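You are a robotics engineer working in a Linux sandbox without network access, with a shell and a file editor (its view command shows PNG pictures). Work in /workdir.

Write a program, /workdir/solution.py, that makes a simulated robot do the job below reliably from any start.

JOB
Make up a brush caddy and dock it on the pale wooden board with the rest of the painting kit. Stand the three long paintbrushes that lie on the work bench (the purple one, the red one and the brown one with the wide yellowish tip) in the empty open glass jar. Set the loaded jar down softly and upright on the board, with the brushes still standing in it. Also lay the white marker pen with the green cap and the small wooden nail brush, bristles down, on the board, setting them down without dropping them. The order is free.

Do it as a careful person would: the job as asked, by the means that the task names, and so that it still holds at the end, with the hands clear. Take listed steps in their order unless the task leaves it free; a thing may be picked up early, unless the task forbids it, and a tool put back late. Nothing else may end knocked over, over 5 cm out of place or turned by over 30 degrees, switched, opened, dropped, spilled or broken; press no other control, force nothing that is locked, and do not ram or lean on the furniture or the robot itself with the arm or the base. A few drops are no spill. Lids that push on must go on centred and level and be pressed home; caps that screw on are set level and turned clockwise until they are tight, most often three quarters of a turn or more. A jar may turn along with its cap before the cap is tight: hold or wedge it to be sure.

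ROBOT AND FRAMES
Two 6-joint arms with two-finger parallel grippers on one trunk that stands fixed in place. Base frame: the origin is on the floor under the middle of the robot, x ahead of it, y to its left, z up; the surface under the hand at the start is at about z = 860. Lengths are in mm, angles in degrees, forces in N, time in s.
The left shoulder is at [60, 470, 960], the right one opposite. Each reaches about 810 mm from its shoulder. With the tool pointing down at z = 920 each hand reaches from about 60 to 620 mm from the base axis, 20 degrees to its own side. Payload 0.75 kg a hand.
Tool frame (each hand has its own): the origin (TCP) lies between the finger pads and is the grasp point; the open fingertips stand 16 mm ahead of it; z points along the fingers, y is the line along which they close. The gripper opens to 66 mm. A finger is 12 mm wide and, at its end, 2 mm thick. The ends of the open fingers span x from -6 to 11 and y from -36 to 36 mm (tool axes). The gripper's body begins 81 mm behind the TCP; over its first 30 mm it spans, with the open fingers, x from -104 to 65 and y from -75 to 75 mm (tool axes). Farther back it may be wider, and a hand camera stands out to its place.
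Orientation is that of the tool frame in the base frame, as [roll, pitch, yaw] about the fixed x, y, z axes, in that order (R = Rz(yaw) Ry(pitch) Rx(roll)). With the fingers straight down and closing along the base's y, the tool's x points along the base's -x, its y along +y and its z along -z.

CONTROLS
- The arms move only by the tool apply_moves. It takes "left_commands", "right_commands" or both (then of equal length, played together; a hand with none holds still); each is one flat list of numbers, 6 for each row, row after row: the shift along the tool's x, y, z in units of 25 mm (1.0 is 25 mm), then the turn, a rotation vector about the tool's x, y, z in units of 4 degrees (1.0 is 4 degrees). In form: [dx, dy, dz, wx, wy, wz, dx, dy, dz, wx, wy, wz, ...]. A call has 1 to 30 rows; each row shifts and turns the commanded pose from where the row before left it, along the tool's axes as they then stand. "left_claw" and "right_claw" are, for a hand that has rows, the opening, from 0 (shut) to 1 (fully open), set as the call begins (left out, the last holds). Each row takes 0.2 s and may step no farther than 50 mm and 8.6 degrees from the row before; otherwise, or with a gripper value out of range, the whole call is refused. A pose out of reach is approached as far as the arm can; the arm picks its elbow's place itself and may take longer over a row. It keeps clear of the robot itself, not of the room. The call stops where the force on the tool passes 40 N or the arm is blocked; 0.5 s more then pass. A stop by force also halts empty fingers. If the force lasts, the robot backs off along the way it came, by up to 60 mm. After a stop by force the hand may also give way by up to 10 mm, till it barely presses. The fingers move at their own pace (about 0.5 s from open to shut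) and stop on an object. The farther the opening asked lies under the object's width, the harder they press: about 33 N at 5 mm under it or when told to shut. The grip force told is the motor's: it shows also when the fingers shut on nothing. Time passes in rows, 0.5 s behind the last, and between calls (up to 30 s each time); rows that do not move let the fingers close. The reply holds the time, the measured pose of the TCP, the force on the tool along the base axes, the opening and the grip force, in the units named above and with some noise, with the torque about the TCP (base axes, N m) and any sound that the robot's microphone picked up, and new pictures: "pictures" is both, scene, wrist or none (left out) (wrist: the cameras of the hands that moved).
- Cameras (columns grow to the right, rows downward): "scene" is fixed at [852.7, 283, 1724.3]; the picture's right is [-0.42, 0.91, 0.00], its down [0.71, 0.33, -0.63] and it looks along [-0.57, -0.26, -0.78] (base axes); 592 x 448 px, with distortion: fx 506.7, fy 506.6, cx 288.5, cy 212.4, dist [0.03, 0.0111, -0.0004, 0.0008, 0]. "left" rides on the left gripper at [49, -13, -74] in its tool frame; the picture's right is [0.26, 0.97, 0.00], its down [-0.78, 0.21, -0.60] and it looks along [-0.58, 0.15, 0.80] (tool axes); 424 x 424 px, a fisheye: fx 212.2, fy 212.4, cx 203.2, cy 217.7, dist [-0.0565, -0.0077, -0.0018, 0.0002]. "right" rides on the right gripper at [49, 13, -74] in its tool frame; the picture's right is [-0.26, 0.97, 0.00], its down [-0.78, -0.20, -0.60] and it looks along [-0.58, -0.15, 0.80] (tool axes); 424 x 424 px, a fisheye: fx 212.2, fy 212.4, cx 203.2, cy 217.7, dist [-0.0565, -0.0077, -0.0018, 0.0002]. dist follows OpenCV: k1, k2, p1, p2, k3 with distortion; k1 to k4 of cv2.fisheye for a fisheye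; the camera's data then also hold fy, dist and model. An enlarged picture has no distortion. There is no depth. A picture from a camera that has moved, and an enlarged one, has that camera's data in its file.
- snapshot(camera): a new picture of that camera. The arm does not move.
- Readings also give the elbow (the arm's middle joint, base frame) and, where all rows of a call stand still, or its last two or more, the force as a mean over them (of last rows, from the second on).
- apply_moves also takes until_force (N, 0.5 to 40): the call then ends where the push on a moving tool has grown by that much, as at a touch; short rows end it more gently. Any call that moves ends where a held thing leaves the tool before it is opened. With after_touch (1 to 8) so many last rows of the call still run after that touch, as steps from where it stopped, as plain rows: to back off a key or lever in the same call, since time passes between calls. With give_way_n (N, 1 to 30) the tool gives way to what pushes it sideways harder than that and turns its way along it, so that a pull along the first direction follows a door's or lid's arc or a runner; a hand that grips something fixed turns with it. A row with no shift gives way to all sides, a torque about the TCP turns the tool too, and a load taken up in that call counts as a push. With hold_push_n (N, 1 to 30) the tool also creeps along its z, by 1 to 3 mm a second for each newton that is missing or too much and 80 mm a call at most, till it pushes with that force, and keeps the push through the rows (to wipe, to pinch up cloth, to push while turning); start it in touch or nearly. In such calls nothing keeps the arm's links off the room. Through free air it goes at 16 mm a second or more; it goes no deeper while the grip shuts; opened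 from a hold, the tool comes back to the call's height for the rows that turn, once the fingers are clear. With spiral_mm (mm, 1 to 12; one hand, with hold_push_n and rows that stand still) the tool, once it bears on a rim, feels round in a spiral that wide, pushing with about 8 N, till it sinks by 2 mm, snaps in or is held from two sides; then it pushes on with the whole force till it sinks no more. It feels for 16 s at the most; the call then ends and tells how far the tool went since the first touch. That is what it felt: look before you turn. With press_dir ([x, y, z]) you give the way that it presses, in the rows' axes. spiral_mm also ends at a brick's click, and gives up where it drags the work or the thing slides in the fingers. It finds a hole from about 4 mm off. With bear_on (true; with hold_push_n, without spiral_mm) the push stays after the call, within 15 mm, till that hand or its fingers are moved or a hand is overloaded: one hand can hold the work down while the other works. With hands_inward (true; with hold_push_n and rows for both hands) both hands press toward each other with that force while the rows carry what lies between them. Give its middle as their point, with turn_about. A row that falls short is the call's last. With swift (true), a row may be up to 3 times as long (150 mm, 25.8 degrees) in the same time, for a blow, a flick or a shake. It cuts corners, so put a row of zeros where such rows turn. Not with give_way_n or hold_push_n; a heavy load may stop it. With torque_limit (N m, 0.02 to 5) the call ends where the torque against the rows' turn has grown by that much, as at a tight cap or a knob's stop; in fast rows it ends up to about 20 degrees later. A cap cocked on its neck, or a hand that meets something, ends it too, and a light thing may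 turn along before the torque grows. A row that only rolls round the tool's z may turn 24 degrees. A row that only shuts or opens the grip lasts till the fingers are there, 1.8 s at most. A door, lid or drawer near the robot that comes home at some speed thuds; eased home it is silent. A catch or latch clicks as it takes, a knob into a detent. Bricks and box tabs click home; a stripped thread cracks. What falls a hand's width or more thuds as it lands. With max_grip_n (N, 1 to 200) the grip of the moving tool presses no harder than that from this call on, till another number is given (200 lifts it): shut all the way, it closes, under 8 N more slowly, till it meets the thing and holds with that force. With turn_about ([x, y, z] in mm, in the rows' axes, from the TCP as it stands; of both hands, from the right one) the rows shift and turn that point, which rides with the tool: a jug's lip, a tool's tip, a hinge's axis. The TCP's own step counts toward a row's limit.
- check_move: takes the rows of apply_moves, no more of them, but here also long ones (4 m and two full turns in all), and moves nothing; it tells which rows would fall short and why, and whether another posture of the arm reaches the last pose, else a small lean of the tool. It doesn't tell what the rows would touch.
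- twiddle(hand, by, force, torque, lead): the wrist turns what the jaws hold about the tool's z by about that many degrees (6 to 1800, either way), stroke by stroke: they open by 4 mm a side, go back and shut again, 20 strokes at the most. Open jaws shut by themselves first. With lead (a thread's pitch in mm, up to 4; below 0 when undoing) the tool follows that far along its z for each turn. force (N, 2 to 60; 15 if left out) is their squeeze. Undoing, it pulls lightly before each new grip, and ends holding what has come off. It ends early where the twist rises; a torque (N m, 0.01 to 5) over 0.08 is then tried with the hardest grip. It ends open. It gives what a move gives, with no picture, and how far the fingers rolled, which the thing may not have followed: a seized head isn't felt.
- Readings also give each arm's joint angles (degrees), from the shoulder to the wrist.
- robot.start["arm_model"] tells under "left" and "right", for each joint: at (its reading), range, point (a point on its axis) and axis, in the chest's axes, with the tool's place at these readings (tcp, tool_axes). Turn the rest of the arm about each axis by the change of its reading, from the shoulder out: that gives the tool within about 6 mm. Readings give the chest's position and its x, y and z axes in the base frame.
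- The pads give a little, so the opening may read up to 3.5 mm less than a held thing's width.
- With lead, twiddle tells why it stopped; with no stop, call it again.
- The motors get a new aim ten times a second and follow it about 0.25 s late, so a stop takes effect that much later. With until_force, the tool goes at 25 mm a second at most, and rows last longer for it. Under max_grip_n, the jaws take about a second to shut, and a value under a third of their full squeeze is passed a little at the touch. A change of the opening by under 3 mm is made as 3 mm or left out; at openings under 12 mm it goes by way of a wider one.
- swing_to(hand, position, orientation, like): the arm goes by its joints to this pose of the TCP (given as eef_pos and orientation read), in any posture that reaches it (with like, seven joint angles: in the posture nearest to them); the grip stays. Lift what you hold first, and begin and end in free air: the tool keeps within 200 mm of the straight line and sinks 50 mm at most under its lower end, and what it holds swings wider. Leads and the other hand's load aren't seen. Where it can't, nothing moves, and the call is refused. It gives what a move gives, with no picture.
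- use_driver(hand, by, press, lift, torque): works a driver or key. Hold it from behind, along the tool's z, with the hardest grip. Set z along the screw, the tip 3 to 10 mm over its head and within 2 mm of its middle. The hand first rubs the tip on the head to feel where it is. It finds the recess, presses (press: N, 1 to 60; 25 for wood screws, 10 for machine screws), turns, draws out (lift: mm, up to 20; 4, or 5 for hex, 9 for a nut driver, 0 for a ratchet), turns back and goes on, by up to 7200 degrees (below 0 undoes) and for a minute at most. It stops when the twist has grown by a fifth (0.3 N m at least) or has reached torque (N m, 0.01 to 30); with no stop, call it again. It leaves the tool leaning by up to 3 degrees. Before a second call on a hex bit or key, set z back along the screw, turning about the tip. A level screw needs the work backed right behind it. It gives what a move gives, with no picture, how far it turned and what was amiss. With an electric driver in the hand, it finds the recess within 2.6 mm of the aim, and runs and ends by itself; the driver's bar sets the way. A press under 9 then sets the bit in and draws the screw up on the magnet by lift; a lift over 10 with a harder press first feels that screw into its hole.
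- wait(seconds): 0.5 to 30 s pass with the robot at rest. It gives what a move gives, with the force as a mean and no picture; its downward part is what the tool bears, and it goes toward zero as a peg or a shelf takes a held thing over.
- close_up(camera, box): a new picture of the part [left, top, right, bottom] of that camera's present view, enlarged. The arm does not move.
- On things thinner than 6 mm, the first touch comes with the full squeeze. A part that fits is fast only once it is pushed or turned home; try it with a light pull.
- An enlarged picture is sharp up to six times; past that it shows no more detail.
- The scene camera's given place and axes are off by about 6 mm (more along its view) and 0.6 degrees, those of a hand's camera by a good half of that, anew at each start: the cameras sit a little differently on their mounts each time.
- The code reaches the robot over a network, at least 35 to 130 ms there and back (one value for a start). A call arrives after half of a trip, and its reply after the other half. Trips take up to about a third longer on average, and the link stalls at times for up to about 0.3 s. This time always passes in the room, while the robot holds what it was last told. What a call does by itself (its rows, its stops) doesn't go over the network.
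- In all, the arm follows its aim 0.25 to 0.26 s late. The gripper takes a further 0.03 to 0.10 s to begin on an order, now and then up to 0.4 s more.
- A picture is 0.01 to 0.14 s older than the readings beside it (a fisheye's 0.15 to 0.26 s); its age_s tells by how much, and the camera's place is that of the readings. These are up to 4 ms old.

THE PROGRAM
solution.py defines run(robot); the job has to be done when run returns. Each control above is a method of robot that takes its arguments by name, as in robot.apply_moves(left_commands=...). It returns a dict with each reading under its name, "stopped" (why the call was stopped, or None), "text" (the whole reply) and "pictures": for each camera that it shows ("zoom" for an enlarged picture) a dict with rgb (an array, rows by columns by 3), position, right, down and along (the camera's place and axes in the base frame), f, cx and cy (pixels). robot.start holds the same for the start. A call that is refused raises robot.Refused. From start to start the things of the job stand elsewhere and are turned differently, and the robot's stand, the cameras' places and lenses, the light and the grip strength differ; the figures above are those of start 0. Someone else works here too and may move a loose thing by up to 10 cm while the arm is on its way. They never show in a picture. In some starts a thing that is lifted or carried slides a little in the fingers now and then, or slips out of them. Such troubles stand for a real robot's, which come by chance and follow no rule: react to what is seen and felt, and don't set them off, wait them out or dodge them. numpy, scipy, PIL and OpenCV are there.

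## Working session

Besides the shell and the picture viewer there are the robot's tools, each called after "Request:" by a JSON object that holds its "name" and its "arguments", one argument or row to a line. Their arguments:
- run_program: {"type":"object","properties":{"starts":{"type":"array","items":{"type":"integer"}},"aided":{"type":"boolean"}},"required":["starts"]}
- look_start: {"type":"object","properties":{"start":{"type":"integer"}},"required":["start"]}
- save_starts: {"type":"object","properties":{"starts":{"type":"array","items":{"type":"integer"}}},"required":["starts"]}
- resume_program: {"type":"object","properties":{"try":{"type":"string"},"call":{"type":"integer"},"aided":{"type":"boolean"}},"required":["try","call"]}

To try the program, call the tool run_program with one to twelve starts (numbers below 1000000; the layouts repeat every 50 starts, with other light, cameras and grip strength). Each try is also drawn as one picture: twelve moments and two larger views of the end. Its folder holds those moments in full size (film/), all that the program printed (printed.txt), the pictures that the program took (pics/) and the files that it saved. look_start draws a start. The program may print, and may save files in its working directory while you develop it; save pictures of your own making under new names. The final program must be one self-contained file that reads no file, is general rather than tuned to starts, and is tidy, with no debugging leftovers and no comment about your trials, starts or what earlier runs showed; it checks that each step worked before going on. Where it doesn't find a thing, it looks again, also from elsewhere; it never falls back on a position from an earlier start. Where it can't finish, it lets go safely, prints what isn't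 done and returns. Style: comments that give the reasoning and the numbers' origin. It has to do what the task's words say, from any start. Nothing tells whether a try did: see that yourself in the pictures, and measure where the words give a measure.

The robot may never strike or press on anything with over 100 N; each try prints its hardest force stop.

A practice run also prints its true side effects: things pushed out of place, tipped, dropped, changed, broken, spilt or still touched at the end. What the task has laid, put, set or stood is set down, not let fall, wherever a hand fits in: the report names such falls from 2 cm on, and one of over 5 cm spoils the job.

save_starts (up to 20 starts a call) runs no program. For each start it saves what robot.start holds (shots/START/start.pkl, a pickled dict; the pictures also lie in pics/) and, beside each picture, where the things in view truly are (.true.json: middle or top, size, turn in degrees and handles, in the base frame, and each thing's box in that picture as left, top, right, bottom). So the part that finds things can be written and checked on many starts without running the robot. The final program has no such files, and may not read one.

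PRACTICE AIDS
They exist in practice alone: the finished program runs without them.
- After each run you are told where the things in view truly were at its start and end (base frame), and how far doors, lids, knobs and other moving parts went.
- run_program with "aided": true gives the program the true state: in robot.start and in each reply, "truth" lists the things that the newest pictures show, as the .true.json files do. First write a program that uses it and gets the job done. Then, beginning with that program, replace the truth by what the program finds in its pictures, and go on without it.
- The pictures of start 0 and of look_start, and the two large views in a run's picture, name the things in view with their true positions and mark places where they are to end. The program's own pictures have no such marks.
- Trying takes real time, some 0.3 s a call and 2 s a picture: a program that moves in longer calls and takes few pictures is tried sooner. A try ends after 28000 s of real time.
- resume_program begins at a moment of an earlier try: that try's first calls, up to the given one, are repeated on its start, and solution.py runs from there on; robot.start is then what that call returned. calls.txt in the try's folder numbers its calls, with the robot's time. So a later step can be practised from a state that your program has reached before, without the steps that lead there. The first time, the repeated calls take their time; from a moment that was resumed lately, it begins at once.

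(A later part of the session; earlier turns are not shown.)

```bash
cd /workdir && cat dev/p0_head.py dev/p1_geom.py dev/p3_arm.py dev/p4_scene.py
```

```text
"""Make up the brush caddy and dock it on the board, with the marker and the nail brush beside it.

The work goes in rounds. A round parks the hands, surveys the bench with the fixed camera and moves the
one thing that is easiest to move. So each step is checked by the next survey, and whatever has slipped
or been shifted is found again where it now lies.

Things are recognised by their shapes, drawn as the camera would see them and matched against maps of
colour and edges. The soft arms err by more than the jar's mouth allows, so each pick is homed in with
the hand camera, heights are felt by touch, and what is held is sighted before it is let go.

Lengths are in mm and angles in degrees, in the base frame unless another is named.
"""
import copy
from collections import Counter
from itertools import product

import cv2
import numpy as np
from scipy.spatial import ConvexHull
from scipy.spatial.transform import Rotation

# ------------------------------------------------------------------ geometry

UP = np.array([0.0, 0.0, 1.0])


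def turn(axis, degrees):
    return Rotation.from_rotvec(np.asarray(axis, float) * np.radians(degrees)).as_matrix()


def heading(degrees):
    return np.array([np.cos(np.radians(degrees)), np.sin(np.radians(degrees)), 0.0])


def bearing(v):
    return float(np.degrees(np.arctan2(v[1], v[0])))


def wrap(degrees, period=360.0):
    return (degrees + period / 2) % period - period / 2


def unit(v):
    return v / np.linalg.norm(v)


def at_height(p, z):
    return np.array([p[0], p[1], z], float)


def tool_axes(azimuth, tilt):
    """Fingers down with the tool's x along `azimuth`, then leant by `tilt` toward that side.

    A negative tilt leans the other way, which puts the hand camera underneath."""
    h, t = heading(azimuth), np.radians(tilt)
    x, z = h * np.cos(t) + UP * np.sin(t), h * np.sin(t) - UP * np.cos(t)
    return np.column_stack([x, np.cross(z, x), z])


# Link lengths and joint ranges as robot.start["arm_model"] gives them.
SHOULDER = {"left": np.array([60.0, 470.0, 960.0]), "right": np.array([60.0, -470.0, 960.0])}
SIGN = {"left": 1, "right": -1}
UPPER_ARM, FOREARM, WRIST_TO_TCP, ELBOW_OFFSET = 305.9, 300.0, 199.8, 11.3
JOINT_LOW = np.array([-175, -104, 2, -175, -105, -175.0])
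JOINT_HIGH = np.array([175, 70, 178, 175, 126, 175.0])
STRAIGHT_WRIST = np.array([[0, 0, 1], [0, 1, 0], [-1, 0, 0.0]])


def joints_for(side, p, R):
    """Joint angles (elbow up, wrist bent downward) for a tool pose, or None out of reach."""
    w = p - WRIST_TO_TCP * R[:, 2] - SHOULDER[side]
    d = np.linalg.norm(w)
    if not 120 < d < UPPER_ARM + FOREARM:
        return None
    rise = np.degrees(np.arcsin(w[2] / d))
    upper = rise + np.degrees(np.arccos((UPPER_ARM**2 + d**2 - FOREARM**2) / (2 * UPPER_ARM * d)))
    fore = rise - np.degrees(np.arccos((FOREARM**2 + d**2 - UPPER_ARM**2) / (2 * FOREARM * d)))
    M = (turn(UP, bearing(w)) @ turn([0, 1, 0], -fore)).T @ R @ STRAIGHT_WRIST.T
    wrist = np.degrees([np.arctan2(M[1, 0], -M[2, 0]), np.arccos(np.clip(M[0, 0], -1, 1)),
                        np.arctan2(M[0, 1], M[0, 2])])
    shoulder = 90 - upper - ELBOW_OFFSET
    return np.array([bearing(w), shoulder, 90 - shoulder - fore, *wrist])


def pose_at(side, q):
    """The tool's place and axes at the joint angles q."""
    waist = turn(UP, q[0])
    upper = waist @ turn([0, 1, 0], q[1] + ELBOW_OFFSET - 90)
    fore = waist @ turn([0, 1, 0], q[1] + q[2] - 90)
    R = fore @ turn([1, 0, 0], q[3]) @ turn([0, 1, 0], q[4]) @ turn([1, 0, 0], q[5]) @ STRAIGHT_WRIST
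    return SHOULDER[side] + UPPER_ARM * upper[:, 0] + FOREARM * fore[:, 0] + WRIST_TO_TCP * R[:, 2], R


def reachable(side, p, R):
    """Joints for a pose that lies well inside every limit, else None.

    The wrist stays bent by 14 degrees or more: near straight, a small step of the
    tool takes a half turn of the forearm. The elbow stays 15 degrees short of stretched.
    The last joint keeps 10 degrees in hand for what the hand camera may correct."""
    q = joints_for(side, p, R)
    if q is None or np.any(q < JOINT_LOW + 4) or np.any(q > JOINT_HIGH - 3):
        return None
    return q if q[4] >= 14 and q[2] >= 26 and abs(q[5]) <= 165 else None


FINGER_TIP = 16.0       # ahead of the TCP
FINGER_ENDS = [0, 1, 5, 6]      # the front two of each finger's five pieces


def block(x, y, z):
    return np.array([(a, b, c) for a in x for b in y for c in z], float)


def finger_bodies(gap):
    """Both fingers in the tool frame, as convex pieces: they widen and thicken behind the tips."""
    # Along the tool's z: the place, half the width (about x = 3) and the thickness.
    stations = [(FINGER_TIP, 5, 2), (4, 8, 6.5), (-10, 12, 12), (-35, 19, 20), (-52, 26, 24), (-72, 26, 24)]
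    return [np.vstack([block((3 - w, 3 + w), (side * gap / 2, side * (gap / 2 + t)), [z]) for z, w, t in pair])
            for side in (-1, 1) for pair in zip(stations, stations[1:])]


def hand_bodies(gap):
    """The whole hand in the tool frame: fingers, their rail, the two cameras' mounts and the wrist."""
    return finger_bodies(gap) + [block((-24, 24), (-75, 75), (-100, -72)), block((-112, -24), (-25, 25), (-135, -83)),
                                 block((24, 65), (-24, 24), (-100, -70)), block((-40, 25), (-35, 35), (-200, -100))]


# ---------------------------------------------------------------------- arms

class Trouble(Exception):
    """A step did not work; whoever catches this looks again and retries."""


# Friction holds each joint this many degrees short of its command, on the side it
# comes from (half the gap between the two ways of reaching one pose).
JOINT_LAG = np.array([0.18, 1.0, 0.55, 0.2, 0.3, 0.2])
FULL_GAP = 66.0
# The elbow's friction reads as 26 N at the tool at this angle of the elbow, and as 40 N at half of it.
STRETCHED = 60


class Arm:
    """One arm, moved to poses in the base frame with its joints' lag made up for."""

    def __init__(self, robot, side):
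        self.robot, self.side = robot, side
        self.lag = np.zeros(6)          # command minus reading, joint by joint
        self.held = None                # the grasp, while a thing is in the fingers
        self.read(robot.start)
        self.mount = fit_mount(View(robot.start["pictures"][side]), self.p, self.R, SIGN[side])

    def read(self, reply):
        self.reply = reply
        self.p = np.array(reply[self.side + "_eef_pos"], float)
        self.R = Rotation.from_euler("xyz", reply[self.side + "_orientation"], degrees=True).as_matrix()
        self.gap = reply[self.side + "_finger_gap"]
        self.q = joints_for(self.side, self.p, self.R)

    def send(self, rows, gap=None, look=None, **options):
        if gap is not None:
            options[self.side + "_claw"] = float(np.clip(gap / FULL_GAP, 0, 1))
        if look:
            options["pictures"] = look
        options[self.side + "_commands"] = [float(v) for row in rows for v in row]
        self.read(self.robot.apply_moves(**options))

    def route(self, start, p, R, step):
        """Joint angles along a straight line of the TCP; None if part of it is out of reach.

        A wide turn follows the wrist's own joints, which keeps them off their limits."""
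        p0, R0 = pose_at(self.side, start)
        end = joints_for(self.side, p, R)
        if end is None:
            return None
        swing = Rotation.from_matrix(R0.T @ R).as_rotvec()
        wide = np.linalg.norm(swing) > 0.4 or abs(end[3] + end[5] - start[3] - start[5]) > 90
        if wide:
            axes = [pose_at(self.side, start + (end - start) * t)[1] for t in np.linspace(0, 1, 9)]
            arc = 8 * max(Rotation.from_matrix(a.T @ b).magnitude() for a, b in zip(axes, axes[1:]))
        else:
            arc = np.linalg.norm(swing)
        # 6.5 of the 8.6 degrees that a row may turn: the rest is for the lag's share.
        count = int(max(1, np.ceil(np.linalg.norm(p - p0) / step), np.ceil(np.degrees(arc) / 6.5)))
        path = []
        for t in np.arange(1, count + 1) / count:
            Rt = (pose_at(self.side, start + (end - start) * t)[1] if wide
                  else R0 @ Rotation.from_rotvec(swing * t).as_matrix())
            q = joints_for(self.side, p0 + (p - p0) * t, Rt)
            if q is None or np.any(q < JOINT_LOW) or np.any(q > JOINT_HIGH):
                return None
            path.append(q)
        return path

    def follow(self, path, gap=None, look=None, **options):
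        """Run through joint angles, each commanded beyond its aim by the joint's lag."""
        start, before, lag = self.q, self.q, self.lag
        p0, R0 = pose_at(self.side, self.q + lag)
        rows = []
        for q in path:
            # A joint that is to move by 0.1 degree or more needs its whole lag ahead of it.
            weight = np.minimum(np.abs(q - before) / 0.1, 1)
            lag = lag * (1 - weight) + JOINT_LAG * np.sign(q - before) * weight
            p1, R1 = pose_at(self.side, q + lag)
            swing = np.degrees(Rotation.from_matrix(R0.T @ R1).as_rotvec())
            parts = int(np.ceil(max(np.linalg.norm(p1 - p0) / 49, np.linalg.norm(swing) / 8.5, 1e-3)))
            for _ in range(parts):
                rows.append(np.concatenate([R0.T @ (p1 - p0) / parts / 25, swing / parts / 4]))
                R0 = R0 @ Rotation.from_rotvec(np.radians(swing) / parts).as_matrix()
            p0, before = p1, q
        if look:
            rows.append(np.zeros(6))    # a hand camera's picture is up to 0.26 s old
        for first in range(0, len(rows), 30):
            self.send(rows[first:first + 30], gap, look if first + 30 >= len(rows) else None, **options)
            if self.reply["stopped"]:
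                self.lag = np.zeros(6)  # a stop takes the command back to where the tool got
                return False
        # A joint that has just travelled sits at the edge of its friction band.
        travelled = np.abs(self.q - start) > 1.5
        self.lag = np.where(travelled, lag, np.clip(path[-1] + lag - self.q, -JOINT_LAG, JOINT_LAG))
        return True

    def path_to(self, p, R, step):
        path = self.route(self.q, np.asarray(p, float), R, step)
        if path is None:
            raise Trouble("the %s hand cannot get to %s" % (self.side, np.round(p)))
        return path

    def go(self, p, R=None, step=35, within=None, **options):
        """Move straight to a pose; with `within`, correct till the reading is that near (mm).

        A stop by force means contact, unless the arm is so stretched that friction may have caused it."""
        R = self.R if R is None else R
        for _ in range(4):
            if self.follow(self.path_to(p, R, step), **options):
                if within is None or np.linalg.norm(self.p - p) < within:
                    break
            elif self.q[2] > STRETCHED or self.held and not self.holds():
                break
        if self.reply["stopped"]:
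            raise Trouble("the %s hand was stopped: %s" % (self.side, self.reply["stopped"]))

    def touch_down(self, lowest):
        """Sink till the tool bears on something; False if it finds nothing above the height `lowest`.

        Friction would trip a stop on force, but a held push discounts it. At 3 N the tool
        creeps by about 7 mm a second, so a call that gains under 2 mm has met the ground."""
        while self.p[2] > lowest:
            height = self.p[2]
            self.send([np.zeros(6)] * 9, hold_push_n=3, press_dir=[float(v) for v in -UP @ self.R])
            if self.reply["stopped"] or self.p[2] > height - 2:
                return True
        return False

    def grip(self, gap, rows=4, **options):
        self.send([np.zeros(6)] * rows, gap, **options)

    def holds(self):
        """Whether the thing that was gripped still keeps the fingers apart."""
        return self.held is not None and self.gap > 0.5 * THINGS[self.held.name]["width"]

    def bodies(self):
        """The hand and its load in the tool frame."""
        return hand_bodies(self.gap) + ([self.held.load()] if self.held else [])

    def silhouette(self):
        """Bodies in the base frame that cover the whole arm, with 10 mm for its errors."""
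        cube = block((-1, 1), (-1, 1), (-1, 1))
        hand = [self.p + (body[:, None] + 10 * cube).reshape(-1, 3) @ self.R.T for body in self.bodies()]
        joints = [SHOULDER[self.side], np.array(self.reply[self.side + "_elbow"]), self.p - WRIST_TO_TCP * self.R[:, 2]]
        return hand + [np.vstack([a + 45 * cube, b + 45 * cube]) for a, b in zip(joints, joints[1:])]

    def view(self):
        """What the hand camera showed at the end of the last move."""
        picture = self.reply["pictures"][self.side]
        fingers = [self.p + body @ self.R.T for body in finger_bodies(self.gap)]
        return View(dict(picture, position=picture["position"] + self.R @ self.mount), fingers)


# --------------------------------------------------------------------- scene

class Scene:
    """What is known of the bench, kept up to date with the fixed camera."""

    def __init__(self, robot, arms):
        self.robot, self.arms = robot, arms
        self.aim = np.eye(3)            # turns the camera's given axes into its true ones
        self.seen = {}                  # name: its last sighting
        self.standing = {}              # brush in the jar: the way that it leans
        self.misses = []                # sightings at which a hand then found nothing
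        self.overview = View(robot.start["pictures"]["scene"])
        self.untouched = None           # the bench as the first survey showed it
        self.clutter = np.empty((0, 3))

    def view(self, picture):
        return View(dict(picture, **{axis: self.aim @ picture[axis] for axis in ("right", "down", "along")}))

    def snapshot(self):
        return self.unblocked(self.view(self.robot.snapshot(camera="scene")["pictures"]["scene"]))

    def close_up(self, p, radius):
        """An enlarged picture of all that lies within `radius` of a point."""
        size = np.array(self.overview.clear.shape[::-1])
        half = radius * self.overview.camera["f"] / np.linalg.norm(p - self.overview.position) * size / size[1]
        middle = np.clip(self.overview.project(p), half, size - half)
        box = [int(v) for v in (*(middle - half), *(middle + half))]
        return self.view(self.robot.close_up(camera="scene", box=box)["pictures"]["zoom"])

    def jar_close_up(self, jar):
        return self.close_up(jar.p + UP * JAR_HEIGHT, 105)

    def unblocked(self, view):
        return view.without([body for arm in self.arms.values() for body in arm.silhouette()])

    def apart_from(self, view, name):
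        """The view less the known things that could hide `name` or pass for it."""
        hiding = []
        if name != "nail brush":        # that one stands taller than all that lies about it
            hiding += [thing.body(3) for thing in self.seen.values() if thing.name not in (name, "board", "jar")]
        if name != "jar" and "jar" in self.seen:
            hiding += [*jar_bodies(self.seen["jar"].p), *self.fans()]
        # A shaded side of the board is a brown streak, and its corner has half the outline of a nail brush.
        if name in (*BRUSHES, "nail brush") and "board" in self.seen:
            corners = self.seen["board"].place([(90, 65), (-90, 65), (-90, -65), (90, -65)])
            post = block((-3, 3), (-3, 3), (0, BOARD_HEIGHT))
            hiding += [np.vstack([a + post, b + post]) for a, b in zip(corners, np.roll(corners, 1, axis=0))]
        return view.without(hiding)

    def fans(self):
        """Where each standing brush may be. Its tip is at the wall and it rests on the far rim,
        which leans it by 20 to 31 degrees; the next ones may push it round along the rim."""
        rim = self.seen["jar"].p + UP * JAR_HEIGHT
        return [np.array([rim + heading(azimuth + swing) * (17 + s * np.sin(lean)) + UP * s * np.cos(lean)
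                          for swing in range(-45, 46, 15) for lean in np.radians([20, 31]) for s in range(0, 116, 15)])
                for azimuth in self.standing.values()]

    def obstacles(self, *apart):
        """Points on all known things but those named."""
        things = [thing.surface() for thing in self.seen.values() if thing.name not in apart]
        fans = self.fans() if "jar" in self.seen and "standing" not in apart else []
        return np.vstack([np.empty((0, 3)), *things, *fans])

    def on_board(self, name, overhang=np.inf):
        """Whether a thing rests on the board, with no more than `overhang` over its edge."""
        thing, board = self.seen.get(name), self.seen.get("board")
        return bool(thing and board and thing.p[2] > BENCH_Z and board.inset(thing.ring(0)) > -overhang)

    def change(self, view, before, thing):
        """The share of a thing's outline that is in sight and looks different from an earlier view."""
        ring = thing.ring(THINGS[thing.name]["level"], 0.95)[:, None]
        return np.mean(change_map(self.apart_from(view, thing.name), before, ring) > 0.7)

    def unsure(self, view, thing):
        """Whether a thing has not been seen since the hand left it, or its place looks different now."""
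        return not thing.score or self.change(view, self.overview, thing) > 0.08

    def hidden(self, view, thing):
        """Whether so much of a thing is out of sight that it can't be expected to be recognised."""
        ring = thing.ring(THINGS[thing.name]["level"])[:, None]
        return self.apart_from(view, thing.name).sample(ring)[1].mean() < 0.75

    def has_fallen(self, view, brush):
        """Whether a streak is a brush that has left the jar: it is new, and it doesn't start in the jar's mouth."""
        if "jar" in self.seen:
            mouth = self.seen["jar"].p + UP * JAR_HEIGHT
            line = view.cast(brush.place([(x, 0, 5) for x in range(-160, 161, 5)]), mouth)
            if np.linalg.norm(line - mouth, axis=1).min() < MOUTH_RADIUS:
                return False
        return brush.score > 0.55 and self.change(view, self.untouched, brush) > 0.25

    def board_moved(self):
        """Whether what the arm leaves in sight of the board fits clearly better somewhere else.

        With half of it hidden, a shift by 50 mm still makes a difference of 0.15 or more."""
        board, view = self.seen["board"], self.apart_from(self.snapshot(), "board")
        here, anywhere = (scan(view, "board", board.p, reach, [board.yaw], 2)[0].score for reach in (6, 110))
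        return anywhere > here + 0.12

    def places_for(self, view, name):
        """Rough sightings of a thing, on the bench or on the board."""
        view = self.apart_from(view, name)
        if name != "nail brush" or "board" not in self.seen:
            return candidates(view, name)
        board = self.seen["board"]
        roughs = candidates(view.without([board.body(3)]), name)
        if self.untouched:      # the board was bare then, so its grain doesn't count
            fits = scan(view, name, board.p + UP * BOARD_HEIGHT, 90, np.arange(0, 180, 4), 1.5, count=3)
            roughs += [fit for fit in fits if self.change(view, self.untouched, fit) > 0.08]
        return roughs

    def inspect(self, rough):
        """A rough sighting checked and fitted in a close-up."""
        name, kind = rough.name, THINGS[rough.name]
        if name != "board" and "board" in self.seen:
            # A thing on the board appears where one on the bench would lie 13 mm farther off.
            raised = self.overview.cast(rough.p + UP * kind["level"], UP * (BENCH_Z + BOARD_HEIGHT + kind["level"]))
            if self.seen["board"].inset(raised) > 0:
                rough = Sighting(name, raised - UP * kind["level"], rough.yaw)
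        if name == "jar":
            return fit_rim(self.unblocked(self.jar_close_up(rough)), rough, 28)
        view = self.unblocked(self.close_up(rough.p, kind["outline"].max() + 45))
        return refine(self.apart_from(view, name), rough, reach=20, swing=8)

    def doubt(self, thing):
        """What a sighting loses because a hand has been there in vain; a true match scores 0.2 over a false one."""
        return 0.15 * sum(miss.name == thing.name and np.linalg.norm(miss.p - thing.p) < 25 for miss in self.misses)

    def confirm(self, roughs, allowance=0.0):
        """Keep and give the one of the rough sightings that a close-up bears out best, if any."""
        best = None
        for rough in sorted(roughs, key=lambda rough: self.doubt(rough) - rough.score):
            if best is None or rough.score - self.doubt(rough) > best.score - 0.1:
                fit = self.inspect(rough)
                fit.score -= self.doubt(fit)
                if fit.score > (best.score if best else THINGS[fit.name]["enough"] - allowance):
                    best = fit
        if best:
            self.seen[best.name] = best
        return best

    def find(self, view, names):
        """Find anew the named things whose place looks different. They may be alike, so the surest match goes first."""
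        lost = [name for name in names if name not in self.seen
                or self.unsure(view, self.seen[name]) and not self.confirm([self.seen[name]], 0.08)]
        # A standing brush is looked for only in case it has fallen out.
        while found := self.confirm([rough for name in lost for rough in self.places_for(view, name)
                                     if name not in self.standing or self.has_fallen(view, rough)]):
            lost.remove(found.name)
        for last in [self.seen[name] for name in lost if name in self.seen]:
            # Off the board the nail brush is plain to see; if it shows nowhere else, it is still there.
            if not self.hidden(view, last) and not wood_on_wood(last):
                del self.seen[last.name]

    def survey(self):
        """Look at the whole bench: first for things that can hide others, last for brushes that should be standing."""
        view = self.snapshot()
        carried = [arm.held.name for arm in self.arms.values() if arm.held]
        lying = [name for name in BRUSHES if name not in self.standing]
        for names in ["board"], ["jar"], ["nail brush"], ["marker"], lying, list(self.standing):
            self.find(view, [name for name in names if name not in carried])
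        self.overview, self.untouched = view, self.untouched or view
        self.clutter = clutter(self.apart_from(view, None).without([t.body(8) for t in self.seen.values()]))

    def bare_spots(self, around):
        """Points of the bench, up to 270 mm from a point, with nothing but bench for 25 mm all round."""
        points = View.grid(at_height(around, BENCH_Z), (270, 270), 5)
        view = self.snapshot()      # what the arm hides now, the last survey showed
        free = np.where(view.sample(points)[1], bare(view, points, 5), bare(self.overview, points, 5))
        free = cv2.erode(free.astype(np.uint8), disc(11))
        return points[::6, ::6][free[::6, ::6] > 0]

    def near_edge(self, name):
        """Whether the bench may end where the open fingertips will stand beside a thing, or 14 mm farther out."""
        reach = THINGS[name]["gap"] / 2 + 14
        return not bare(self.overview, self.seen[name].place([(0, -reach), (0, reach)])[None]).all()
```

```bash
cd /workdir && cat dev/p5_plan.py; cat dev/dbg2.py
```

```text
# ------------------------------------------------------------------ planning

class Solid:
    """Convex bodies that move as one, for measuring how near they come to points."""

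    def __init__(self, bodies):
        faces = [np.unique(ConvexHull(body).equations.round(2), axis=0) for body in bodies]
        self.corners, self.faces = np.vstack(bodies), np.vstack(faces)
        self.firsts = np.cumsum([0] + [len(f) for f in faces[:-1]])

    def clearance(self, points, p=0.0, R=np.eye(3)):
        """The least distance (30 at most, below 0 inside) of the points from the bodies at a pose."""
        own = (points - p) @ R
        own = own[np.all((own > self.corners.min(0) - 30) & (own < self.corners.max(0) + 30), axis=1)]
        if not len(own):
            return 30.0
        beyond = own @ self.faces[:, :3].T + self.faces[:, 3]
        return min(np.maximum.reduceat(beyond, self.firsts, axis=1).min(), 30.0)


class Grasp:
    """A way to hold a thing: the tool's axes and place in the thing's own frame.

    The tool's x points along `azimuth` there; it is leant by `tilt` and rolled about the thing's length."""

    def __init__(self, side, name, azimuth, tilt, roll=0):
        self.side, self.name, self.azimuth, self.tilt, self.roll = side, name, azimuth, tilt, roll
        self.axes = turn([1, 0, 0], roll) @ tool_axes(azimuth, tilt)
        self.place = THINGS[name]["grip"] - self.axes[:, 2] * THINGS[name]["ahead"]

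    def rolled(self, roll):
        """The hold once the fingers have shut, which turns a long thing square to them; a round one may be rolled."""
        azimuth = self.azimuth if self.name == "jar" else 180 * round(self.azimuth / 180)
        return Grasp(self.side, self.name, azimuth, self.tilt, roll)

    def resembles(self, other):
        return ((self.side, self.name) == (other.side, other.name)
                and max(abs(wrap(self.azimuth - other.azimuth)), abs(self.tilt - other.tilt)) <= 10)

    def load(self):
        return (Sighting(self.name, np.zeros(3)).body() - self.place) @ self.axes

    def at(self, thing, above=0):
        """The tool's pose with the thing at a sighting, or that much above it."""
        return thing.place(self.place)[0] + UP * above, turn(UP, thing.yaw) @ self.axes

    def upright(self, tip, azimuth, lean):
        """The tool's pose with a brush on end, its bristles up and leaning away from the hand."""
        R, square = turn(UP, azimuth) @ turn([0, 1, 0], lean - 90), self.rolled(0)
        own_tip = THINGS[self.name]["outline"].min(0)[0], 0, THINGS[self.name]["level"]
        return tip + R @ (square.place - own_tip), R @ square.axes


def cheapest(options):
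    """The (cost, choice) pair of least cost."""
    return min(options, key=lambda option: option[0], default=(np.inf, None))


def crowding(room, wanted):
    return max(wanted - room, 0) ** 2 / wanted


# Places on the board (x, y, yaw in its frame) that leave 14 mm or more between the things, and 7 mm to the edge.
LAYOUT = {"marker": (0, -44, 0), "nail brush": (-40, 18, 140), "jar": (47, 22, 0)}
# Missing toward the edge does less harm than landing on something, by about so many mm.
EDGE_SLACK = {"marker": 2, "nail brush": 6, "jar": 4}
# A brush's way into the jar: its tip's height, how far that is toward the hand, and the lean.
# It ends almost as it will rest, with the tip at the near wall, so that it has no way to fall.
WAY_IN = [(JAR_HEIGHT + 14, 3, HANGING_LEAN), (JAR_HEIGHT - 30, 5, 12), (11, 19, 16)]
HOVER = 60      # from here the hand camera sees a whole brush


class Planner:
    """Chooses hands, grasps, places and routes, by their cost in reach and in room."""

    def __init__(self, scene, failed):
        self.scene, self.failed = scene, failed

    def cost(self, side, poses, hand, obstacles):
        total = 0.0
        for p, R in poses:
            q = reachable(side, p, R)
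            if q is None:
                return np.inf
            # A stretched elbow, a straight wrist or a joint near its end leaves no room for corrections.
            total += (crowding(q[2], STRETCHED) * 1.5 + max(30 - q[4], 0) / 6
                      + np.maximum(12 - np.minimum(q - JOINT_LOW, JOINT_HIGH - q), 0).sum() / 6)
            # One view overrates the clutter's height, so it counts for less than known things.
            total += (crowding(hand.clearance(obstacles, p, R), 22)
                      + crowding(hand.clearance(self.scene.clutter, p, R), 22) / 4)
        return total

    def grasps(self, name):
        """(cost, grasp) for each way to pick a thing up that is within reach."""
        thing, hand = self.scene.seen[name], Solid(hand_bodies(THINGS[name]["gap"]))
        obstacles = self.scene.obstacles(name, "board" if thing.p[2] > BENCH_Z else None)
        if name == "jar":       # from the robot's side, the hand halfway down so as to stay under the brushes
            azimuths, tilts, best, rolls = range(110, 251, 10), (-35, -45, -55), -45, [0]
        elif name in BRUSHES:   # leant toward the handle, the hand will slope down toward the jar
            azimuths, tilts, best, rolls = [180], range(-20, 26, 5), 15, [0, 10, -10, 20, -20]
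        else:
            azimuths, tilts, best = [0, 180], range(-40, 31, 10), 0
            rolls = [0, 15, -15] if name == "marker" else [0]

        def rated(side, azimuth, tilt, roll):
            grasp = Grasp(side, name, azimuth, tilt, roll)
            above = self.before_jar(grasp, thing) if name == "jar" else grasp.at(thing, HOVER)
            cost = self.cost(side, [grasp.at(thing), above], hand, obstacles) + abs(tilt - best) / 10 + abs(roll) / 5
            if name == "jar":
                cost += self.blinding(hand, above)
            return cost + 3 * sum(map(grasp.resembles, self.failed)), grasp

        for side, azimuth, tilt in product(SHOULDER, azimuths, tilts):
            # The last joint can't turn all the way round; where it would have to, the hand comes askew.
            for skew in [0] if name == "jar" else (0, 16, -16):
                cost, grasp = cheapest(rated(side, azimuth + skew, tilt, roll) for roll in rolls)
                if cost < np.inf:
                    yield cost + abs(skew) / 4, grasp
                    break

    def blinding(self, hand, pose):
        """The cost of a hand that hides the jar's mouth from the fixed camera."""
        mouth = self.scene.seen["jar"].p + UP * JAR_HEIGHT
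        sight = mouth + np.outer(np.arange(40, 400, 15), unit(self.scene.overview.position - mouth))
        return min(crowding(hand.clearance(sight, *pose), 30) / 4, 8)

    @staticmethod
    def before_jar(grasp, jar):
        """The pose in front of the jar from which the fingers slide level round its neck."""
        p, R = grasp.at(jar)
        return p + 55 * heading(jar.yaw + grasp.azimuth), R

    def setting(self, grasp, spot):
        """(cost, (grasp, spot)) of the best way to set a thing down at a spot, turned as it may be."""
        name = grasp.name
        hand = Solid(hand_bodies(THINGS[name]["width"] + 10))
        obstacles = self.scene.obstacles(name, "board", "standing" if name == "jar" else None)
        options = []
        for swing, roll in product((0, 20, -20, 40, -40) if name == "jar" else (0, 180),
                                   (0, 15, -15, 30, -30) if name == "marker" else [0]):
            hold, turned = grasp.rolled(roll), Sighting(name, spot.p, (0 if name == "jar" else spot.yaw) + swing)
            cost = self.cost(grasp.side, [hold.at(turned), hold.at(turned, 40)], hand, obstacles)
            options.append((cost + abs(roll) / 5 + abs(wrap(swing, 180)) / 40, (hold, turned)))
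        return cheapest(options)

    def standing(self, grasp):
        """(cost, azimuth) of the best side from which to stand a brush in the jar."""
        jar, hand = self.scene.seen["jar"], Solid(hand_bodies(24))
        obstacles = self.scene.obstacles(grasp.name, "standing")
        options = []
        for azimuth in range(-70, 71, 10):
            poses = [grasp.upright(jar.p + UP * height, azimuth, lean)
                     for height, lean in ((JAR_HEIGHT + 30, HANGING_LEAN), (11, 16))]
            # Near straight ahead, both hands lean their brushes the same way, clear of the hand that comes next.
            cost = self.cost(grasp.side, poses, hand, obstacles) + abs(azimuth) / 25
            options.append((cost + (self.blinding(hand, poses[0]) if cost < np.inf else 0), azimuth))
        return cheapest(options)

    def gauging_spot(self, grasp, azimuth):
        """A bare spot near the jar on which the held brush can be stood on end, or None."""
        jar, hand = self.scene.seen["jar"], Solid(hand_bodies(10) + [grasp.rolled(0).load()])
        obstacles, options = self.scene.obstacles(grasp.name), []
        for spot in self.scene.bare_spots(jar.p):
            # Near the jar the arm errs alike; 130 mm off, the jar can't have been pushed there meanwhile.
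            distance = np.linalg.norm(spot - jar.p)
            if distance > 130:
                poses = [grasp.upright(spot + UP * height, azimuth, HANGING_LEAN) for height in (-20, 30)]
                options.append((self.cost(grasp.side, poses, hand, obstacles) + distance / 40, spot))
        cost, spot = cheapest(options)
        return spot if cost < 25 else None

    def best_grasp(self, name, spot=None):
        """(cost, grasp) for picking a thing up and bringing it to its place."""
        best = np.inf, None
        for cost, grasp in sorted(self.grasps(name), key=lambda option: option[0]):
            if cost < best[0]:
                onward = self.standing(grasp) if name in BRUSHES else self.setting(grasp, spot)
                best = cheapest([best, (cost + onward[0], grasp)])
        return best

    def cost_after_docking(self, name, spots):
        """What moving a thing would cost if the jar stood on the board already."""
        later = copy.copy(self.scene)
        later.seen = dict(later.seen, jar=Sighting("jar", spots["jar"].p))
        return Planner(later, self.failed).best_grasp(name, spots.get(name))[0]

    def spots(self, mirror):
        """The layout on the board as it lies now, mirrored along its length and its width by two signs."""
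        board = self.scene.seen["board"]
        return {name: Sighting(name, board.place(np.multiply((x, y), mirror))[0] + UP * BOARD_HEIGHT,
                               board.yaw + yaw * mirror[0] * mirror[1]) for name, (x, y, yaw) in LAYOUT.items()}

    def layout(self):
        """The spots that agree with what is on the board, and of those the ones that are easiest to reach."""
        seen, options = self.scene.seen, []
        laid = [name for name in LAYOUT if self.scene.on_board(name)]
        for mirror in product((1, -1), repeat=2):
            spots = self.spots(mirror)
            cost = sum(np.linalg.norm(seen[name].p - spots[name].p) for name in laid)
            if len(laid) < 2:   # the board may overhang the near edge of the bench, so the heavy jar goes far from that
                cost += -spots["jar"].p[0] / 15 + sum(min(self.best_grasp(name, spots[name])[0], 50)
                                                      for name in LAYOUT if name in seen and name not in laid)
            options.append((cost, spots))
        return cheapest(options)[1]

    def roomiest(self, name, spots):
        """(room, spot): a thing's spot, shifted to where the others leave it the most room."""
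        scene, spot = self.scene, spots[name]
        others = [scene.seen[other] if scene.on_board(other) else spots[other] for other in LAYOUT if other != name]
        points = np.vstack([other.ring(5) for other in others])
        solid, ring, options = Solid([spot.body()]), spot.ring(0), []
        for shift in View.grid(np.zeros(3), (24, 24), 2).reshape(-1, 3):
            inset = scene.seen["board"].inset(ring + shift)
            room = min(solid.clearance(points, shift), inset + EDGE_SLACK[name] * (inset > 1))
            options.append((np.linalg.norm(shift) / 20 - room, (room, Sighting(name, spot.p + shift, spot.yaw))))
        return cheapest(options)[1]

    def in_the_way(self, laid, spots):
        """If too little room is left for a thing that is still to come, the laid one that is farthest off its spot."""
        if laid and any(self.roomiest(name, spots)[0] < 8 for name in LAYOUT if not self.scene.on_board(name)):
            return max(laid, key=lambda name: np.linalg.norm(self.scene.seen[name].p - spots[name].p))
        return None

    def route(self, arm, p, R):
        """Poses on the lowest way to a pose that keeps the hand and its load clear of everything."""
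        name = arm.held and arm.held.name
        solid = Solid(arm.bodies())
        obstacles = self.scene.obstacles(name)
        wanted = 16 if name == "jar" else 28        # the lower the jar is carried, the less a slip can harm it
        if joints_for(arm.side, p, R) is None:
            raise Trouble("the %s hand cannot reach %s" % (arm.side, np.round(p)))
        options = []
        for rise, pull in product((0, 20, 40, 70, 110, 160, 220), (0, 80)):
            level = min(arm.p[2], p[2]) + rise
            stops = [(self.raised(arm.side, at, axes, level, pull), axes) for at, axes in ((arm.p, arm.R), (p, R))]
            stops.append((p, R))
            path = [arm.q]
            for at, axes in stops:
                leg = arm.route(path[-1], at, axes, 15)
                if leg is None:
                    break
                path += leg
            else:
                cost = len(path) / 10 + pull / 40
                for at, axes in (pose_at(arm.side, q) for q in path):
                    lowest = at[2] + (solid.corners @ axes[2]).min() - BENCH_Z
                    cost += (crowding(min(solid.clearance(obstacles, at, axes), lowest), wanted)
                             + crowding(solid.clearance(self.scene.clutter, at, axes), wanted) / 4)
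                options.append((cost, stops))
        if not options:
            raise Trouble("the %s hand has no way to %s" % (arm.side, np.round(p)))
        return cheapest(options)[1]

    @staticmethod
    def raised(side, p, R, level, pull):
        """A point over p at the level, drawn toward the shoulder by `pull` and as far as reach demands."""
        inward = unit(at_height(SHOULDER[side] - p, 0))
        for extra in range(0, 200, 10):
            point = at_height(p, max(p[2], level)) + inward * (pull + extra)
            q = reachable(side, point, R)
            if q is not None and q[2] > min(45, joints_for(side, p, R)[2] - 2):
                return point
        return at_height(p, max(p[2], level))



# ======================= DEV LOGGER =======================
import pickle,time,traceback,builtins
np.set_printoptions(precision=1,suppress=True,linewidth=220)
TN={'purple brush':'purple flat brush','red brush':'red flat brush','brown brush':'wide bristle brush','marker':'marker pen','nail brush':'nail brush','board':'birch painting panel','jar':'open empty jar'}
LOG=[]; TAG=['']; TRUE={}; JOB=[]; TRACE=[]; NOTES=[]
def print(*a):
    s=' '.join(map(str,a)); TRACE.append(s)
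    if s.startswith(('Looking','Not in','   STOP','   SOUND')): NOTES.append('%d %s'%(len(LOG)-1,s.strip().replace('Looking again: ','')[:70]))
def _truth(r):
    for t in r.get('truth') or []:
        o=TRUE.get(t['name']); TRUE[t['name']]=t
        if o and 'centre' in t and 'centre' in o:
            d=np.array(t['centre'])-o['centre']; held=[TN[a.held.name] for a in JOB[0].arms.values() if a.held] if JOB else []
            if 'open empty jar' in held: held+=[TN[b] for b in BRUSHES]
            if t['name'] not in held and 'dye' not in t['name'] and (np.linalg.norm(d)>4 or abs(wrap(t.get('yaw',0)-o.get('yaw',0)))>8):
                print('   ~%d'%(len(LOG)-1),t['name'],'by',d,'to',t['centre'],'yaw',o.get('yaw'),t.get('yaw'),'tilt',t.get('tilt'))
                if np.linalg.norm(d)>25 or t['name'] not in [TN[b] for b in BRUSHES] and np.linalg.norm(d)>8: NOTES.append('~%d %s %s'%(len(LOG)-1,t['name'][:10],d.astype(int)))
        if t['name']=='open empty jar' and t['tilt']>6 and not(o and o['tilt']>6): NOTES.append('%d jar tilt %d'%(len(LOG)-1,t['tilt']))
class Logged:
    def __init__(s,robot): s._r=robot; s.start=robot.start; s.Refused=robot.Refused; LOG.append(('start',robot.start)); _truth(robot.start)
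    def __getattr__(s,n):
        f=getattr(s._r,n)
        def g(**k):
            r=f(**k); r['call']=(n,k); LOG.append((TAG[-1],r)); _truth(r)
            if r.get('stopped'): print('   STOP %d'%(len(LOG)-1),r['stopped'])
            snd=[l for l in r.get('text','').split('\n') if 'sound' in l.lower() or 'hear' in l.lower()]
            if snd: print('   SOUND %d'%(len(LOG)-1),snd)
            return r
        return g
def _err(f):
    t=TRUE.get(TN[f.name])
    if not t: return ''
    return 'err %s %.0f'%((f.p-t['centre'])[:2],0 if f.name=='jar' else wrap(f.yaw-t['yaw'],180 if f.name in('board','nail brush') else 360))
def _t(n):
    t=TRUE.get(TN[n]); return t and (t['centre'],t['yaw'],t['tilt'],t.get('foot_top_z'))
def _fmt(v):
    if isinstance(v,Grasp): return '<%s %s az%d t%d r%d>'%(v.side,v.name,v.azimuth,v.tilt,v.roll)
    if isinstance(v,Sighting): return '<%s %s y%.0f s%.2f %s%s>'%(v.name,v.p,v.yaw,v.score,_err(v),' lead %.2f'%v.lead if v.lead else '')
    if isinstance(v,tuple): return ' '.join(map(_fmt,v))
    if isinstance(v,(float,np.floating)): return '%.2f'%v
    if isinstance(v,list) and v and isinstance(v[0],Sighting): return _fmt(v[0])
    if isinstance(v,(Arm,View,Job,Scene,Planner,dict,list)) or getattr(v,'ndim',0)==2: return ''
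    return str(v)
def _wrap(owner,name,pre=False,post=True,only=None,extra=None):
    f=owner.get(name) if isinstance(owner,dict) else getattr(owner,name,None)
    if f is None: return
    def g(*a,**k):
        top=TAG[-1]; show=only is None or top in only
        if pre and show: print('%d'%len(LOG),name,_fmt(a))
        TAG.append(name if pre else top)
        try: r=f(*a,**k)
        finally: TAG.pop()
        if post and show: print('  %d'%(len(LOG)-1),name,'->',_fmt(r),extra(a,r) if extra else '')
        return r
    if isinstance(owner,dict): owner[name]=g
    else: setattr(owner,name,g)
_G=globals()
def _touch(a,r):
    arm=a[0]; s='z %.1f gap %.1f F %s'%(arm.p[2],arm.gap,arm.reply[arm.side+'_force'])
    if arm.held and TRUE:
        t=_t(arm.held.name); s+=' '+str(t)
        if min(abs(_foot(arm.held.name)-860),abs(_foot(arm.held.name)-878))>2.5: NOTES.append('%d touch %s foot %d'%(len(LOG)-1,arm.held.name,t[3][0]))
    return s
def _foot(n): return _t(n)[0][2]-9 if n=='marker' else _t(n)[3][0]
def _inset(n):
    b=TRUE[TN['board']]; t=TRUE[TN[n]]
    return Sighting('board',b['centre'],b['yaw']).inset(Sighting(n,t['centre'],t['yaw']).ring(0))
def _apart(n,m):
    a,b=(Sighting(k,at_height(TRUE[TN[k]]['centre'],0),TRUE[TN[k]]['yaw']) for k in(n,m))
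    return Solid([a.body()]).clearance(b.ring(9))
def _over(a,r):
    if not TRUE: return ''
    arm=a[1]; b=TRUE[TN[arm.held.name]]; h=heading(b['yaw']); c=abs(np.cos(np.radians(b['yaw']-bearing(arm.R[:,2]))))
    lean=np.radians(min(abs(90-b['tilt'])/max(c,0.3),12)); tip=np.array(b['centre'])+THINGS[arm.held.name]['outline'].min(0)[0]*(h*np.sin(lean)+UP*np.cos(lean))
    d=tip-TRUE[TN['jar']]['centre']-UP*43
    if np.hypot(*d[:2])>15 or abs(d[2]-WAY_IN[0][0]+JAR_HEIGHT)>7: NOTES.append('%d tip at %s'%(len(LOG)-1,d.round()))
    return 'true tip rel rim %s'%d
for _n in('calibrate','search','pick','pick_jar','bring_to_board','stand_in_jar','lower_into_jar','set_down'): _wrap(Job,_n,True,False)
_wrap(Scene,'survey',True,False); _wrap(Scene,'inspect'); _wrap(Scene,'board_moved'); _wrap(Scene,'near_edge'); _wrap(Planner,'in_the_way'); _wrap(Scene,'has_fallen',extra=lambda a,r:_fmt(a[2]))
_wrap(Job,'home_in'); _wrap(_G,'scan',only=['set_down']); _wrap(_G,'refine',only=['pick']); _wrap(_G,'fit_rim',only=['pick_jar','stand_in_jar','set_down']); _wrap(_G,'fit_tip'); _wrap(_G,'fit_fingers'); _wrap(_G,'fit_jar'); _wrap(_G,'fit_load'); _wrap(Job,'load_error')
_wrap(Planner,'roomiest',only=['bring_to_board']); _wrap(Planner,'standing',only=['stand_in_jar']); _wrap(Planner,'cost_after_docking'); _wrap(Planner,'gauging_spot'); _wrap(Job,'gauge'); _wrap(Job,'aim_at_jar',extra=_over)
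_wrap(Arm,'touch_down',extra=_touch); _wrap(Scene,'hidden',extra=lambda a,r:a[2].name)
_wrap(Job,'lift',extra=lambda a,r:'gap %.1f'%a[1].gap)
_gr=Arm.grip
def _grip(s,gap,*a,**k):
    _gr(s,gap,*a,**k)
    if gap==0:
        print('  %d grip -> %.1f z %.1f'%(len(LOG)-1,s.gap,s.p[2]))
        if len(LOG)>4 and any(r.get('call',(0,{}))[1].get(s.side+'_claw')==0 for _,r in LOG[-8:-1]): NOTES.append('%d regrip %.0f'%(len(LOG)-1,s.gap))
Arm.grip=_grip
_wrap(Job,'lower_into_jar',extra=lambda a,r:TRUE and str([_t(n) for n in BRUSHES+['jar'] if _t(n)[0][2]>890]))
_i=Job.__init__
def _init(s,r): _i(s,r); JOB.append(s)
Job.__init__=_init
_run=run
def run(robot):
    t0=time.process_time()
    try: _run(Logged(robot))
    except Exception: builtins.print(traceback.format_exc()[-900:]); print(traceback.format_exc())
    finally:
        end='calls %d cpu %.0f'%(len(LOG),time.process_time()-t0); print('END',end)
        if TRUE:
            for n in TN: print('   ',n,_t(n))
            j=np.array(_t('jar')[0]); bad=[n for n in BRUSHES if np.hypot(*(_t(n)[0]-j)[:2])>45 or abs(_t(n)[3][0]-882)>9 or _t(n)[3][1]<1030]
            bad+=[n for n in LAYOUT if abs(_foot(n)-878)>2 or _inset(n)<-6 or n!='marker' and _t(n)[2]>5]
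            end=('BAD %s '%bad if bad else 'OK ')+end+' inset %s apart %s'%([int(_inset(n)) for n in LAYOUT],[int(_apart(*p)) for p in(('marker','nail brush'),('marker','jar'),('nail brush','jar'))])
        builtins.print(end,'|','; '.join(NOTES[:9]))
        open('trace.txt','w').write('\n'.join(TRACE))
        for _,r in LOG:
            for p in (r.get('pictures') or {}).values(): p['rgb']=cv2.imencode('.jpg',np.ascontiguousarray(p['rgb'][:,:,::-1]),[cv2.IMWRITE_JPEG_QUALITY,97,cv2.IMWRITE_JPEG_SAMPLING_FACTOR,cv2.IMWRITE_JPEG_SAMPLING_FACTOR_444])[1]
        pickle.dump(LOG,open('log.pkl','wb'))
```

```bash
cd /workdir && for d in runs/037_*; do echo == $d; grep -E "gauge|fit_tip|aim_at_jar|true tip" $d/trace.txt | cut -c1-200; done
```

```text
== runs/037_start567
  93 fit_tip -> [-15.6   7.6   0. ] 0.97 
  94 gauge -> [-15.6   7.6   2. ] True 
  98 fit_tip -> [ 3.  -3.8  0. ] 0.92 
  100 fit_tip -> [-0.8  1.2  0. ] 0.95 
  100 aim_at_jar ->  true tip rel rim [-2.9  2.4 11.6]
  121 fit_tip -> [-12.1   7.3   0. ] 1.00 
  122 gauge -> [-12.1   7.3  -1.8] True 
  126 fit_tip -> [ 2.3 -3.5  0. ] 1.00 
  128 fit_tip -> [0.2 1.  0. ] 1.00 
  128 aim_at_jar ->  true tip rel rim [-2.5 12.8 11.9]
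  178 fit_tip -> [2.2 5.2 0. ] 0.98 
  179 gauge -> [ 2.2  5.2 14.1] True 
  183 fit_tip -> [-27.7  21.7   0. ] 0.64 
  188 fit_tip -> [-15.8   2.2   0. ] 0.92 
  190 fit_tip -> [5.5 3.  0. ] 0.49 
  190 aim_at_jar ->  true tip rel rim [ 16.9 -18.1  14.3]
== runs/037_start580
  85 fit_tip -> [-13.   13.1   0. ] 1.00 
  86 gauge -> [-13.   13.1  -1.1] True 
  90 fit_tip -> [ 1.1 -2.3  0. ] 1.00 
  92 fit_tip -> [ 0.3 -0.9  0. ] 0.99 
  92 aim_at_jar ->  true tip rel rim [-5.8  0.1 15. ]
  118 fit_tip -> [17.8  9.5  0. ] 1.00 
  119 gauge -> [17.8  9.5  3.7] True 
  123 fit_tip -> [ -0.7 -10.9   0. ] 1.00 
  126 fit_tip -> [-0.6  1.9  0. ] 0.82 
  126 aim_at_jar ->  true tip rel rim [-6.  -3.   9.5]
  152 fit_tip -> [-11.5  13.8   0. ] 0.99 
  153 gauge -> [-11.5  13.8   1.8] True 
  158 fit_tip -> [ 0.1 -2.5  0. ] 1.00 
  160 fit_tip -> [ 0.3 -1.   0. ] 0.91 
  160 aim_at_jar ->  true tip rel rim [-1.5  7.8 16.1]
== runs/037_start603
  84 fit_tip -> [-0.3  1.4  0. ] 0.99 
  85 gauge -> [-0.3  1.4 -0.1] True 
  89 fit_tip -> [ 0.3 -3.1  0. ] 1.00 
  92 fit_tip -> [-0.3  0.6  0. ] 0.83 
  92 aim_at_jar ->  true tip rel rim [-3.6  1.8 13.8]
  113 fit_tip -> [2.7 0.6 0. ] 0.97 
  114 gauge -> [ 2.7  0.6 -2. ] True 
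  118 fit_tip -> [ 0.9 -2.7  0. ] 0.99 
  120 fit_tip -> [-0.3  0.6  0. ] 0.99 
  120 aim_at_jar ->  true tip rel rim [-4.1 10.5 12.6]
  140 fit_tip -> [-17.5   3.8   0. ] 0.96 
  141 gauge -> [-17.5   3.8  -0.1] True 
  145 fit_tip -> [2.6 3.6 0. ] 0.97 
  147 fit_tip -> [ 0.3 -0.6  0. ] 0.90 
  147 aim_at_jar ->  true tip rel rim [ 3.9 -5.3 20.9]
== runs/037_start614
  83 fit_tip -> [-4.  11.8  0. ] 0.99 
  84 gauge -> [ -4.   11.8 -16.2] True 
  87 fit_tip -> [ 2.6 -9.1  0. ] 1.00 
  90 fit_tip -> [-1.3  0.6  0. ] 1.00 
  90 aim_at_jar ->  true tip rel rim [-4.   1.7 16.4]
  111 fit_tip -> [-12.3  10.6   0. ] 0.99 
  112 gauge -> [-12.3  10.6  -3.6] True 
  116 fit_tip -> [ 0.4 -8.8  0. ] 1.00 
  119 fit_tip -> [0.3 0.6 0. ] 1.00 
  119 aim_at_jar ->  true tip rel rim [-3.8 10.2 15.5]
  171 fit_tip -> [  2.1 -11.9   0. ] 1.00 
  172 gauge -> [  2.1 -11.9   0.3] True 
  176 fit_tip -> [1.1 1.8 0. ] 1.00 
  179 fit_tip -> [-0.5 -2.2  0. ] 0.99 
  179 aim_at_jar ->  true tip rel rim [ -5.4 -10.2  11.1]
== runs/037_start625
  86 fit_tip -> [5.1 8.5 0. ] 0.99 
  87 gauge -> [ 5.1  8.5 -1.9] True 
  91 fit_tip -> [-1.1  0.9  0. ] 1.00 
  93 fit_tip -> [-1.2  0.7  0. ] 1.00 
  93 aim_at_jar ->  true tip rel rim [-6.5 -4.4  9. ]
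  117 fit_tip -> [6.4 6.5 0. ] 0.99 
  118 gauge -> [6.4 6.5 6.3] True 
  122 fit_tip -> [1.  3.6 0. ] 1.00 
  124 fit_tip -> [-0.8  1.3  0. ] 0.97 
  124 aim_at_jar ->  true tip rel rim [-5.5  7.9 12.8]
  173 fit_tip -> [-17.3  -7.4   0. ] 1.00 
  174 gauge -> [-17.3  -7.4  -0.9] True 
  178 fit_tip -> [3.8 4.2 0. ] 1.00 
  180 fit_tip -> [-0.2 -1.5  0. ] 0.98 
  180 aim_at_jar ->  true tip rel rim [-4.  -8.  14.4]
== runs/037_start636
  92 fit_tip -> [0.1 1.  0. ] 0.98 
  93 gauge -> [0.1 1.  9.4] True 
  99 fit_tip -> [-1.7  2.3  0. ] 1.00 
  101 fit_tip -> [1.  0.1 0. ] 1.00 
  101 aim_at_jar ->  true tip rel rim [-3.8 -1.5 11.6]
  128 fit_tip -> [17.5 -0.1  0. ] 0.99 
  129 gauge -> [17.5 -0.1 -5.6] True 
  133 fit_tip -> [0.1 4.5 0. ] 1.00 
  135 fit_tip -> [1.  0.1 0. ] 1.00 
  135 aim_at_jar ->  true tip rel rim [-2.3  7.4 12. ]
  183 fit_tip -> [-0.4 -0.6  0. ] 1.00 
  184 gauge -> [-0.4 -0.6  2.3] True 
  188 fit_tip -> [-3.   2.9  0. ] 0.83 
  193 fit_tip -> [-3.9  2.1  0. ] 0.74 
  197 fit_tip -> [-26.2 -16.9   0. ] 0.80 
  200 fit_tip -> [0.5 0.5 0. ] 0.90 
  200 aim_at_jar ->  true tip rel rim [ 1.8 -7.8 13.2]
== runs/037_start658
  68 fit_tip -> [-0.1  9.1  0. ] 0.96 
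  69 gauge -> [-0.1  9.1  8.1] True 
  73 fit_tip -> [-4.4  6.9  0. ] 1.00 
  75 fit_tip -> [-1.4 -0.3  0. ] 1.00 
  75 aim_at_jar ->  true tip rel rim [-3.8 -9.7  8.9]
  125 fit_tip -> [7.1 9.5 0. ] 0.99 
  126 gauge -> [ 7.1  9.5 -1.5] True 
  130 fit_tip -> [-3.6  6.4  0. ] 0.99 
  132 fit_tip -> [-1.5  0.3  0. ] 1.00 
  132 aim_at_jar ->  true tip rel rim [-0.5  0.5  7.3]
  158 fit_tip -> [-3.2  1.4  0. ] 0.96 
  159 gauge -> [-3.2  1.4 -6.4] True 
  162 fit_tip -> [2.1 0.4 0. ] 1.00 
  164 fit_tip -> [-0.7  2.7  0. ] 1.00 
  164 aim_at_jar ->  true tip rel rim [-1.5 -7.8 14.9]
== runs/037_start669
  67 fit_tip -> [-1.6 -5.4  0. ] 1.00 
  68 gauge -> [-1.6 -5.4  1. ] True 
  72 fit_tip -> [-1.3  4.2  0. ] 1.00 
  74 fit_tip -> [ 0.7 -1.2  0. ] 1.00 
  74 aim_at_jar ->  true tip rel rim [-2.8  0.4 13.7]
  95 fit_tip -> [-5.5  6.5  0. ] 1.00 
  96 gauge -> [-5.5  6.5 -5.8] True 
  100 fit_tip -> [-0.2 -6.6  0. ] 1.00 
  103 fit_tip -> [ 0.4 -0.6  0. ] 1.00 
  103 aim_at_jar ->  true tip rel rim [-4.2  8.1 12. ]
  124 fit_tip -> [-1.8  7.1  0. ] 1.00 
  125 gauge -> [-1.8  7.1 -7.7] True 
  128 fit_tip -> [-0.4 -7.6  0. ] 1.00 
  130 fit_tip -> [ 1.  -0.2  0. ] 1.00 
  130 aim_at_jar ->  true tip rel rim [-2.2  8.3 11.1]
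== runs/037_start671
  85 fit_tip -> [0.2 7.3 0. ] 1.00 
  86 gauge -> [0.2 7.3 1.3] True 
  91 fit_tip -> [-2.1  0.1  0. ] 1.00 
  95 fit_tip -> [2.1 0.8 0. ] 0.84 
  95 aim_at_jar ->  true tip rel rim [-0.9  3.1 16.8]
  118 fit_tip -> [-9.  -6.2  0. ] 1.00 
  119 gauge -> [-9.  -6.2  4.2] True 
  123 fit_tip -> [ 0.7 -0.7  0. ] 1.00 
  125 fit_tip -> [ 1.4 -0.7  0. ] 0.93 
  125 aim_at_jar ->  true tip rel rim [ 1.2  7.3 15.4]
  146 fit_tip -> [-9.2 -7.6  0. ] 0.99 
  147 gauge -> [ -9.2  -7.6 -14. ] True 
  149 fit_tip -> [ 3.4 -2.3  0. ] 1.00 
  151 fit_tip -> [-0.   1.4  0. ] 1.00 
  151 aim_at_jar ->  true tip rel rim [ 1.1  8.5 15.7]
== runs/037_start682
  64 fit_tip -> [-5.8 -4.8  0. ] 0.90 
  65 gauge -> [-5.8 -4.8  6.7] True 
  70 fit_tip -> [ 1.8 -1.8  0. ] 1.00 
  74 fit_tip -> [-0.3  2.2  0. ] 1.00 
  74 aim_at_jar ->  true tip rel rim [-5.8  1.8 11.6]
  97 fit_tip -> [-1.1 15.5  0. ] 1.00 
  98 gauge -> [-1.1 15.5  1.5] True 
  102 fit_tip -> [ 2.2 -6.9  0. ] 1.00 
  105 fit_tip -> [1.1 2.6 0. ] 1.00 
  105 aim_at_jar ->  true tip rel rim [-1.9 -5.7 15.6]
  126 fit_tip -> [ 3.5 -7.6  0. ] 0.89 
  127 gauge -> [ 3.5 -7.6 -6.6] True 
  132 fit_tip -> [0.4 2.1 0. ] 1.00 
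  134 fit_tip -> [0. 0. 0.] 1.00 
  134 aim_at_jar ->  true tip rel rim [-4.7  8.6 17. ]
```

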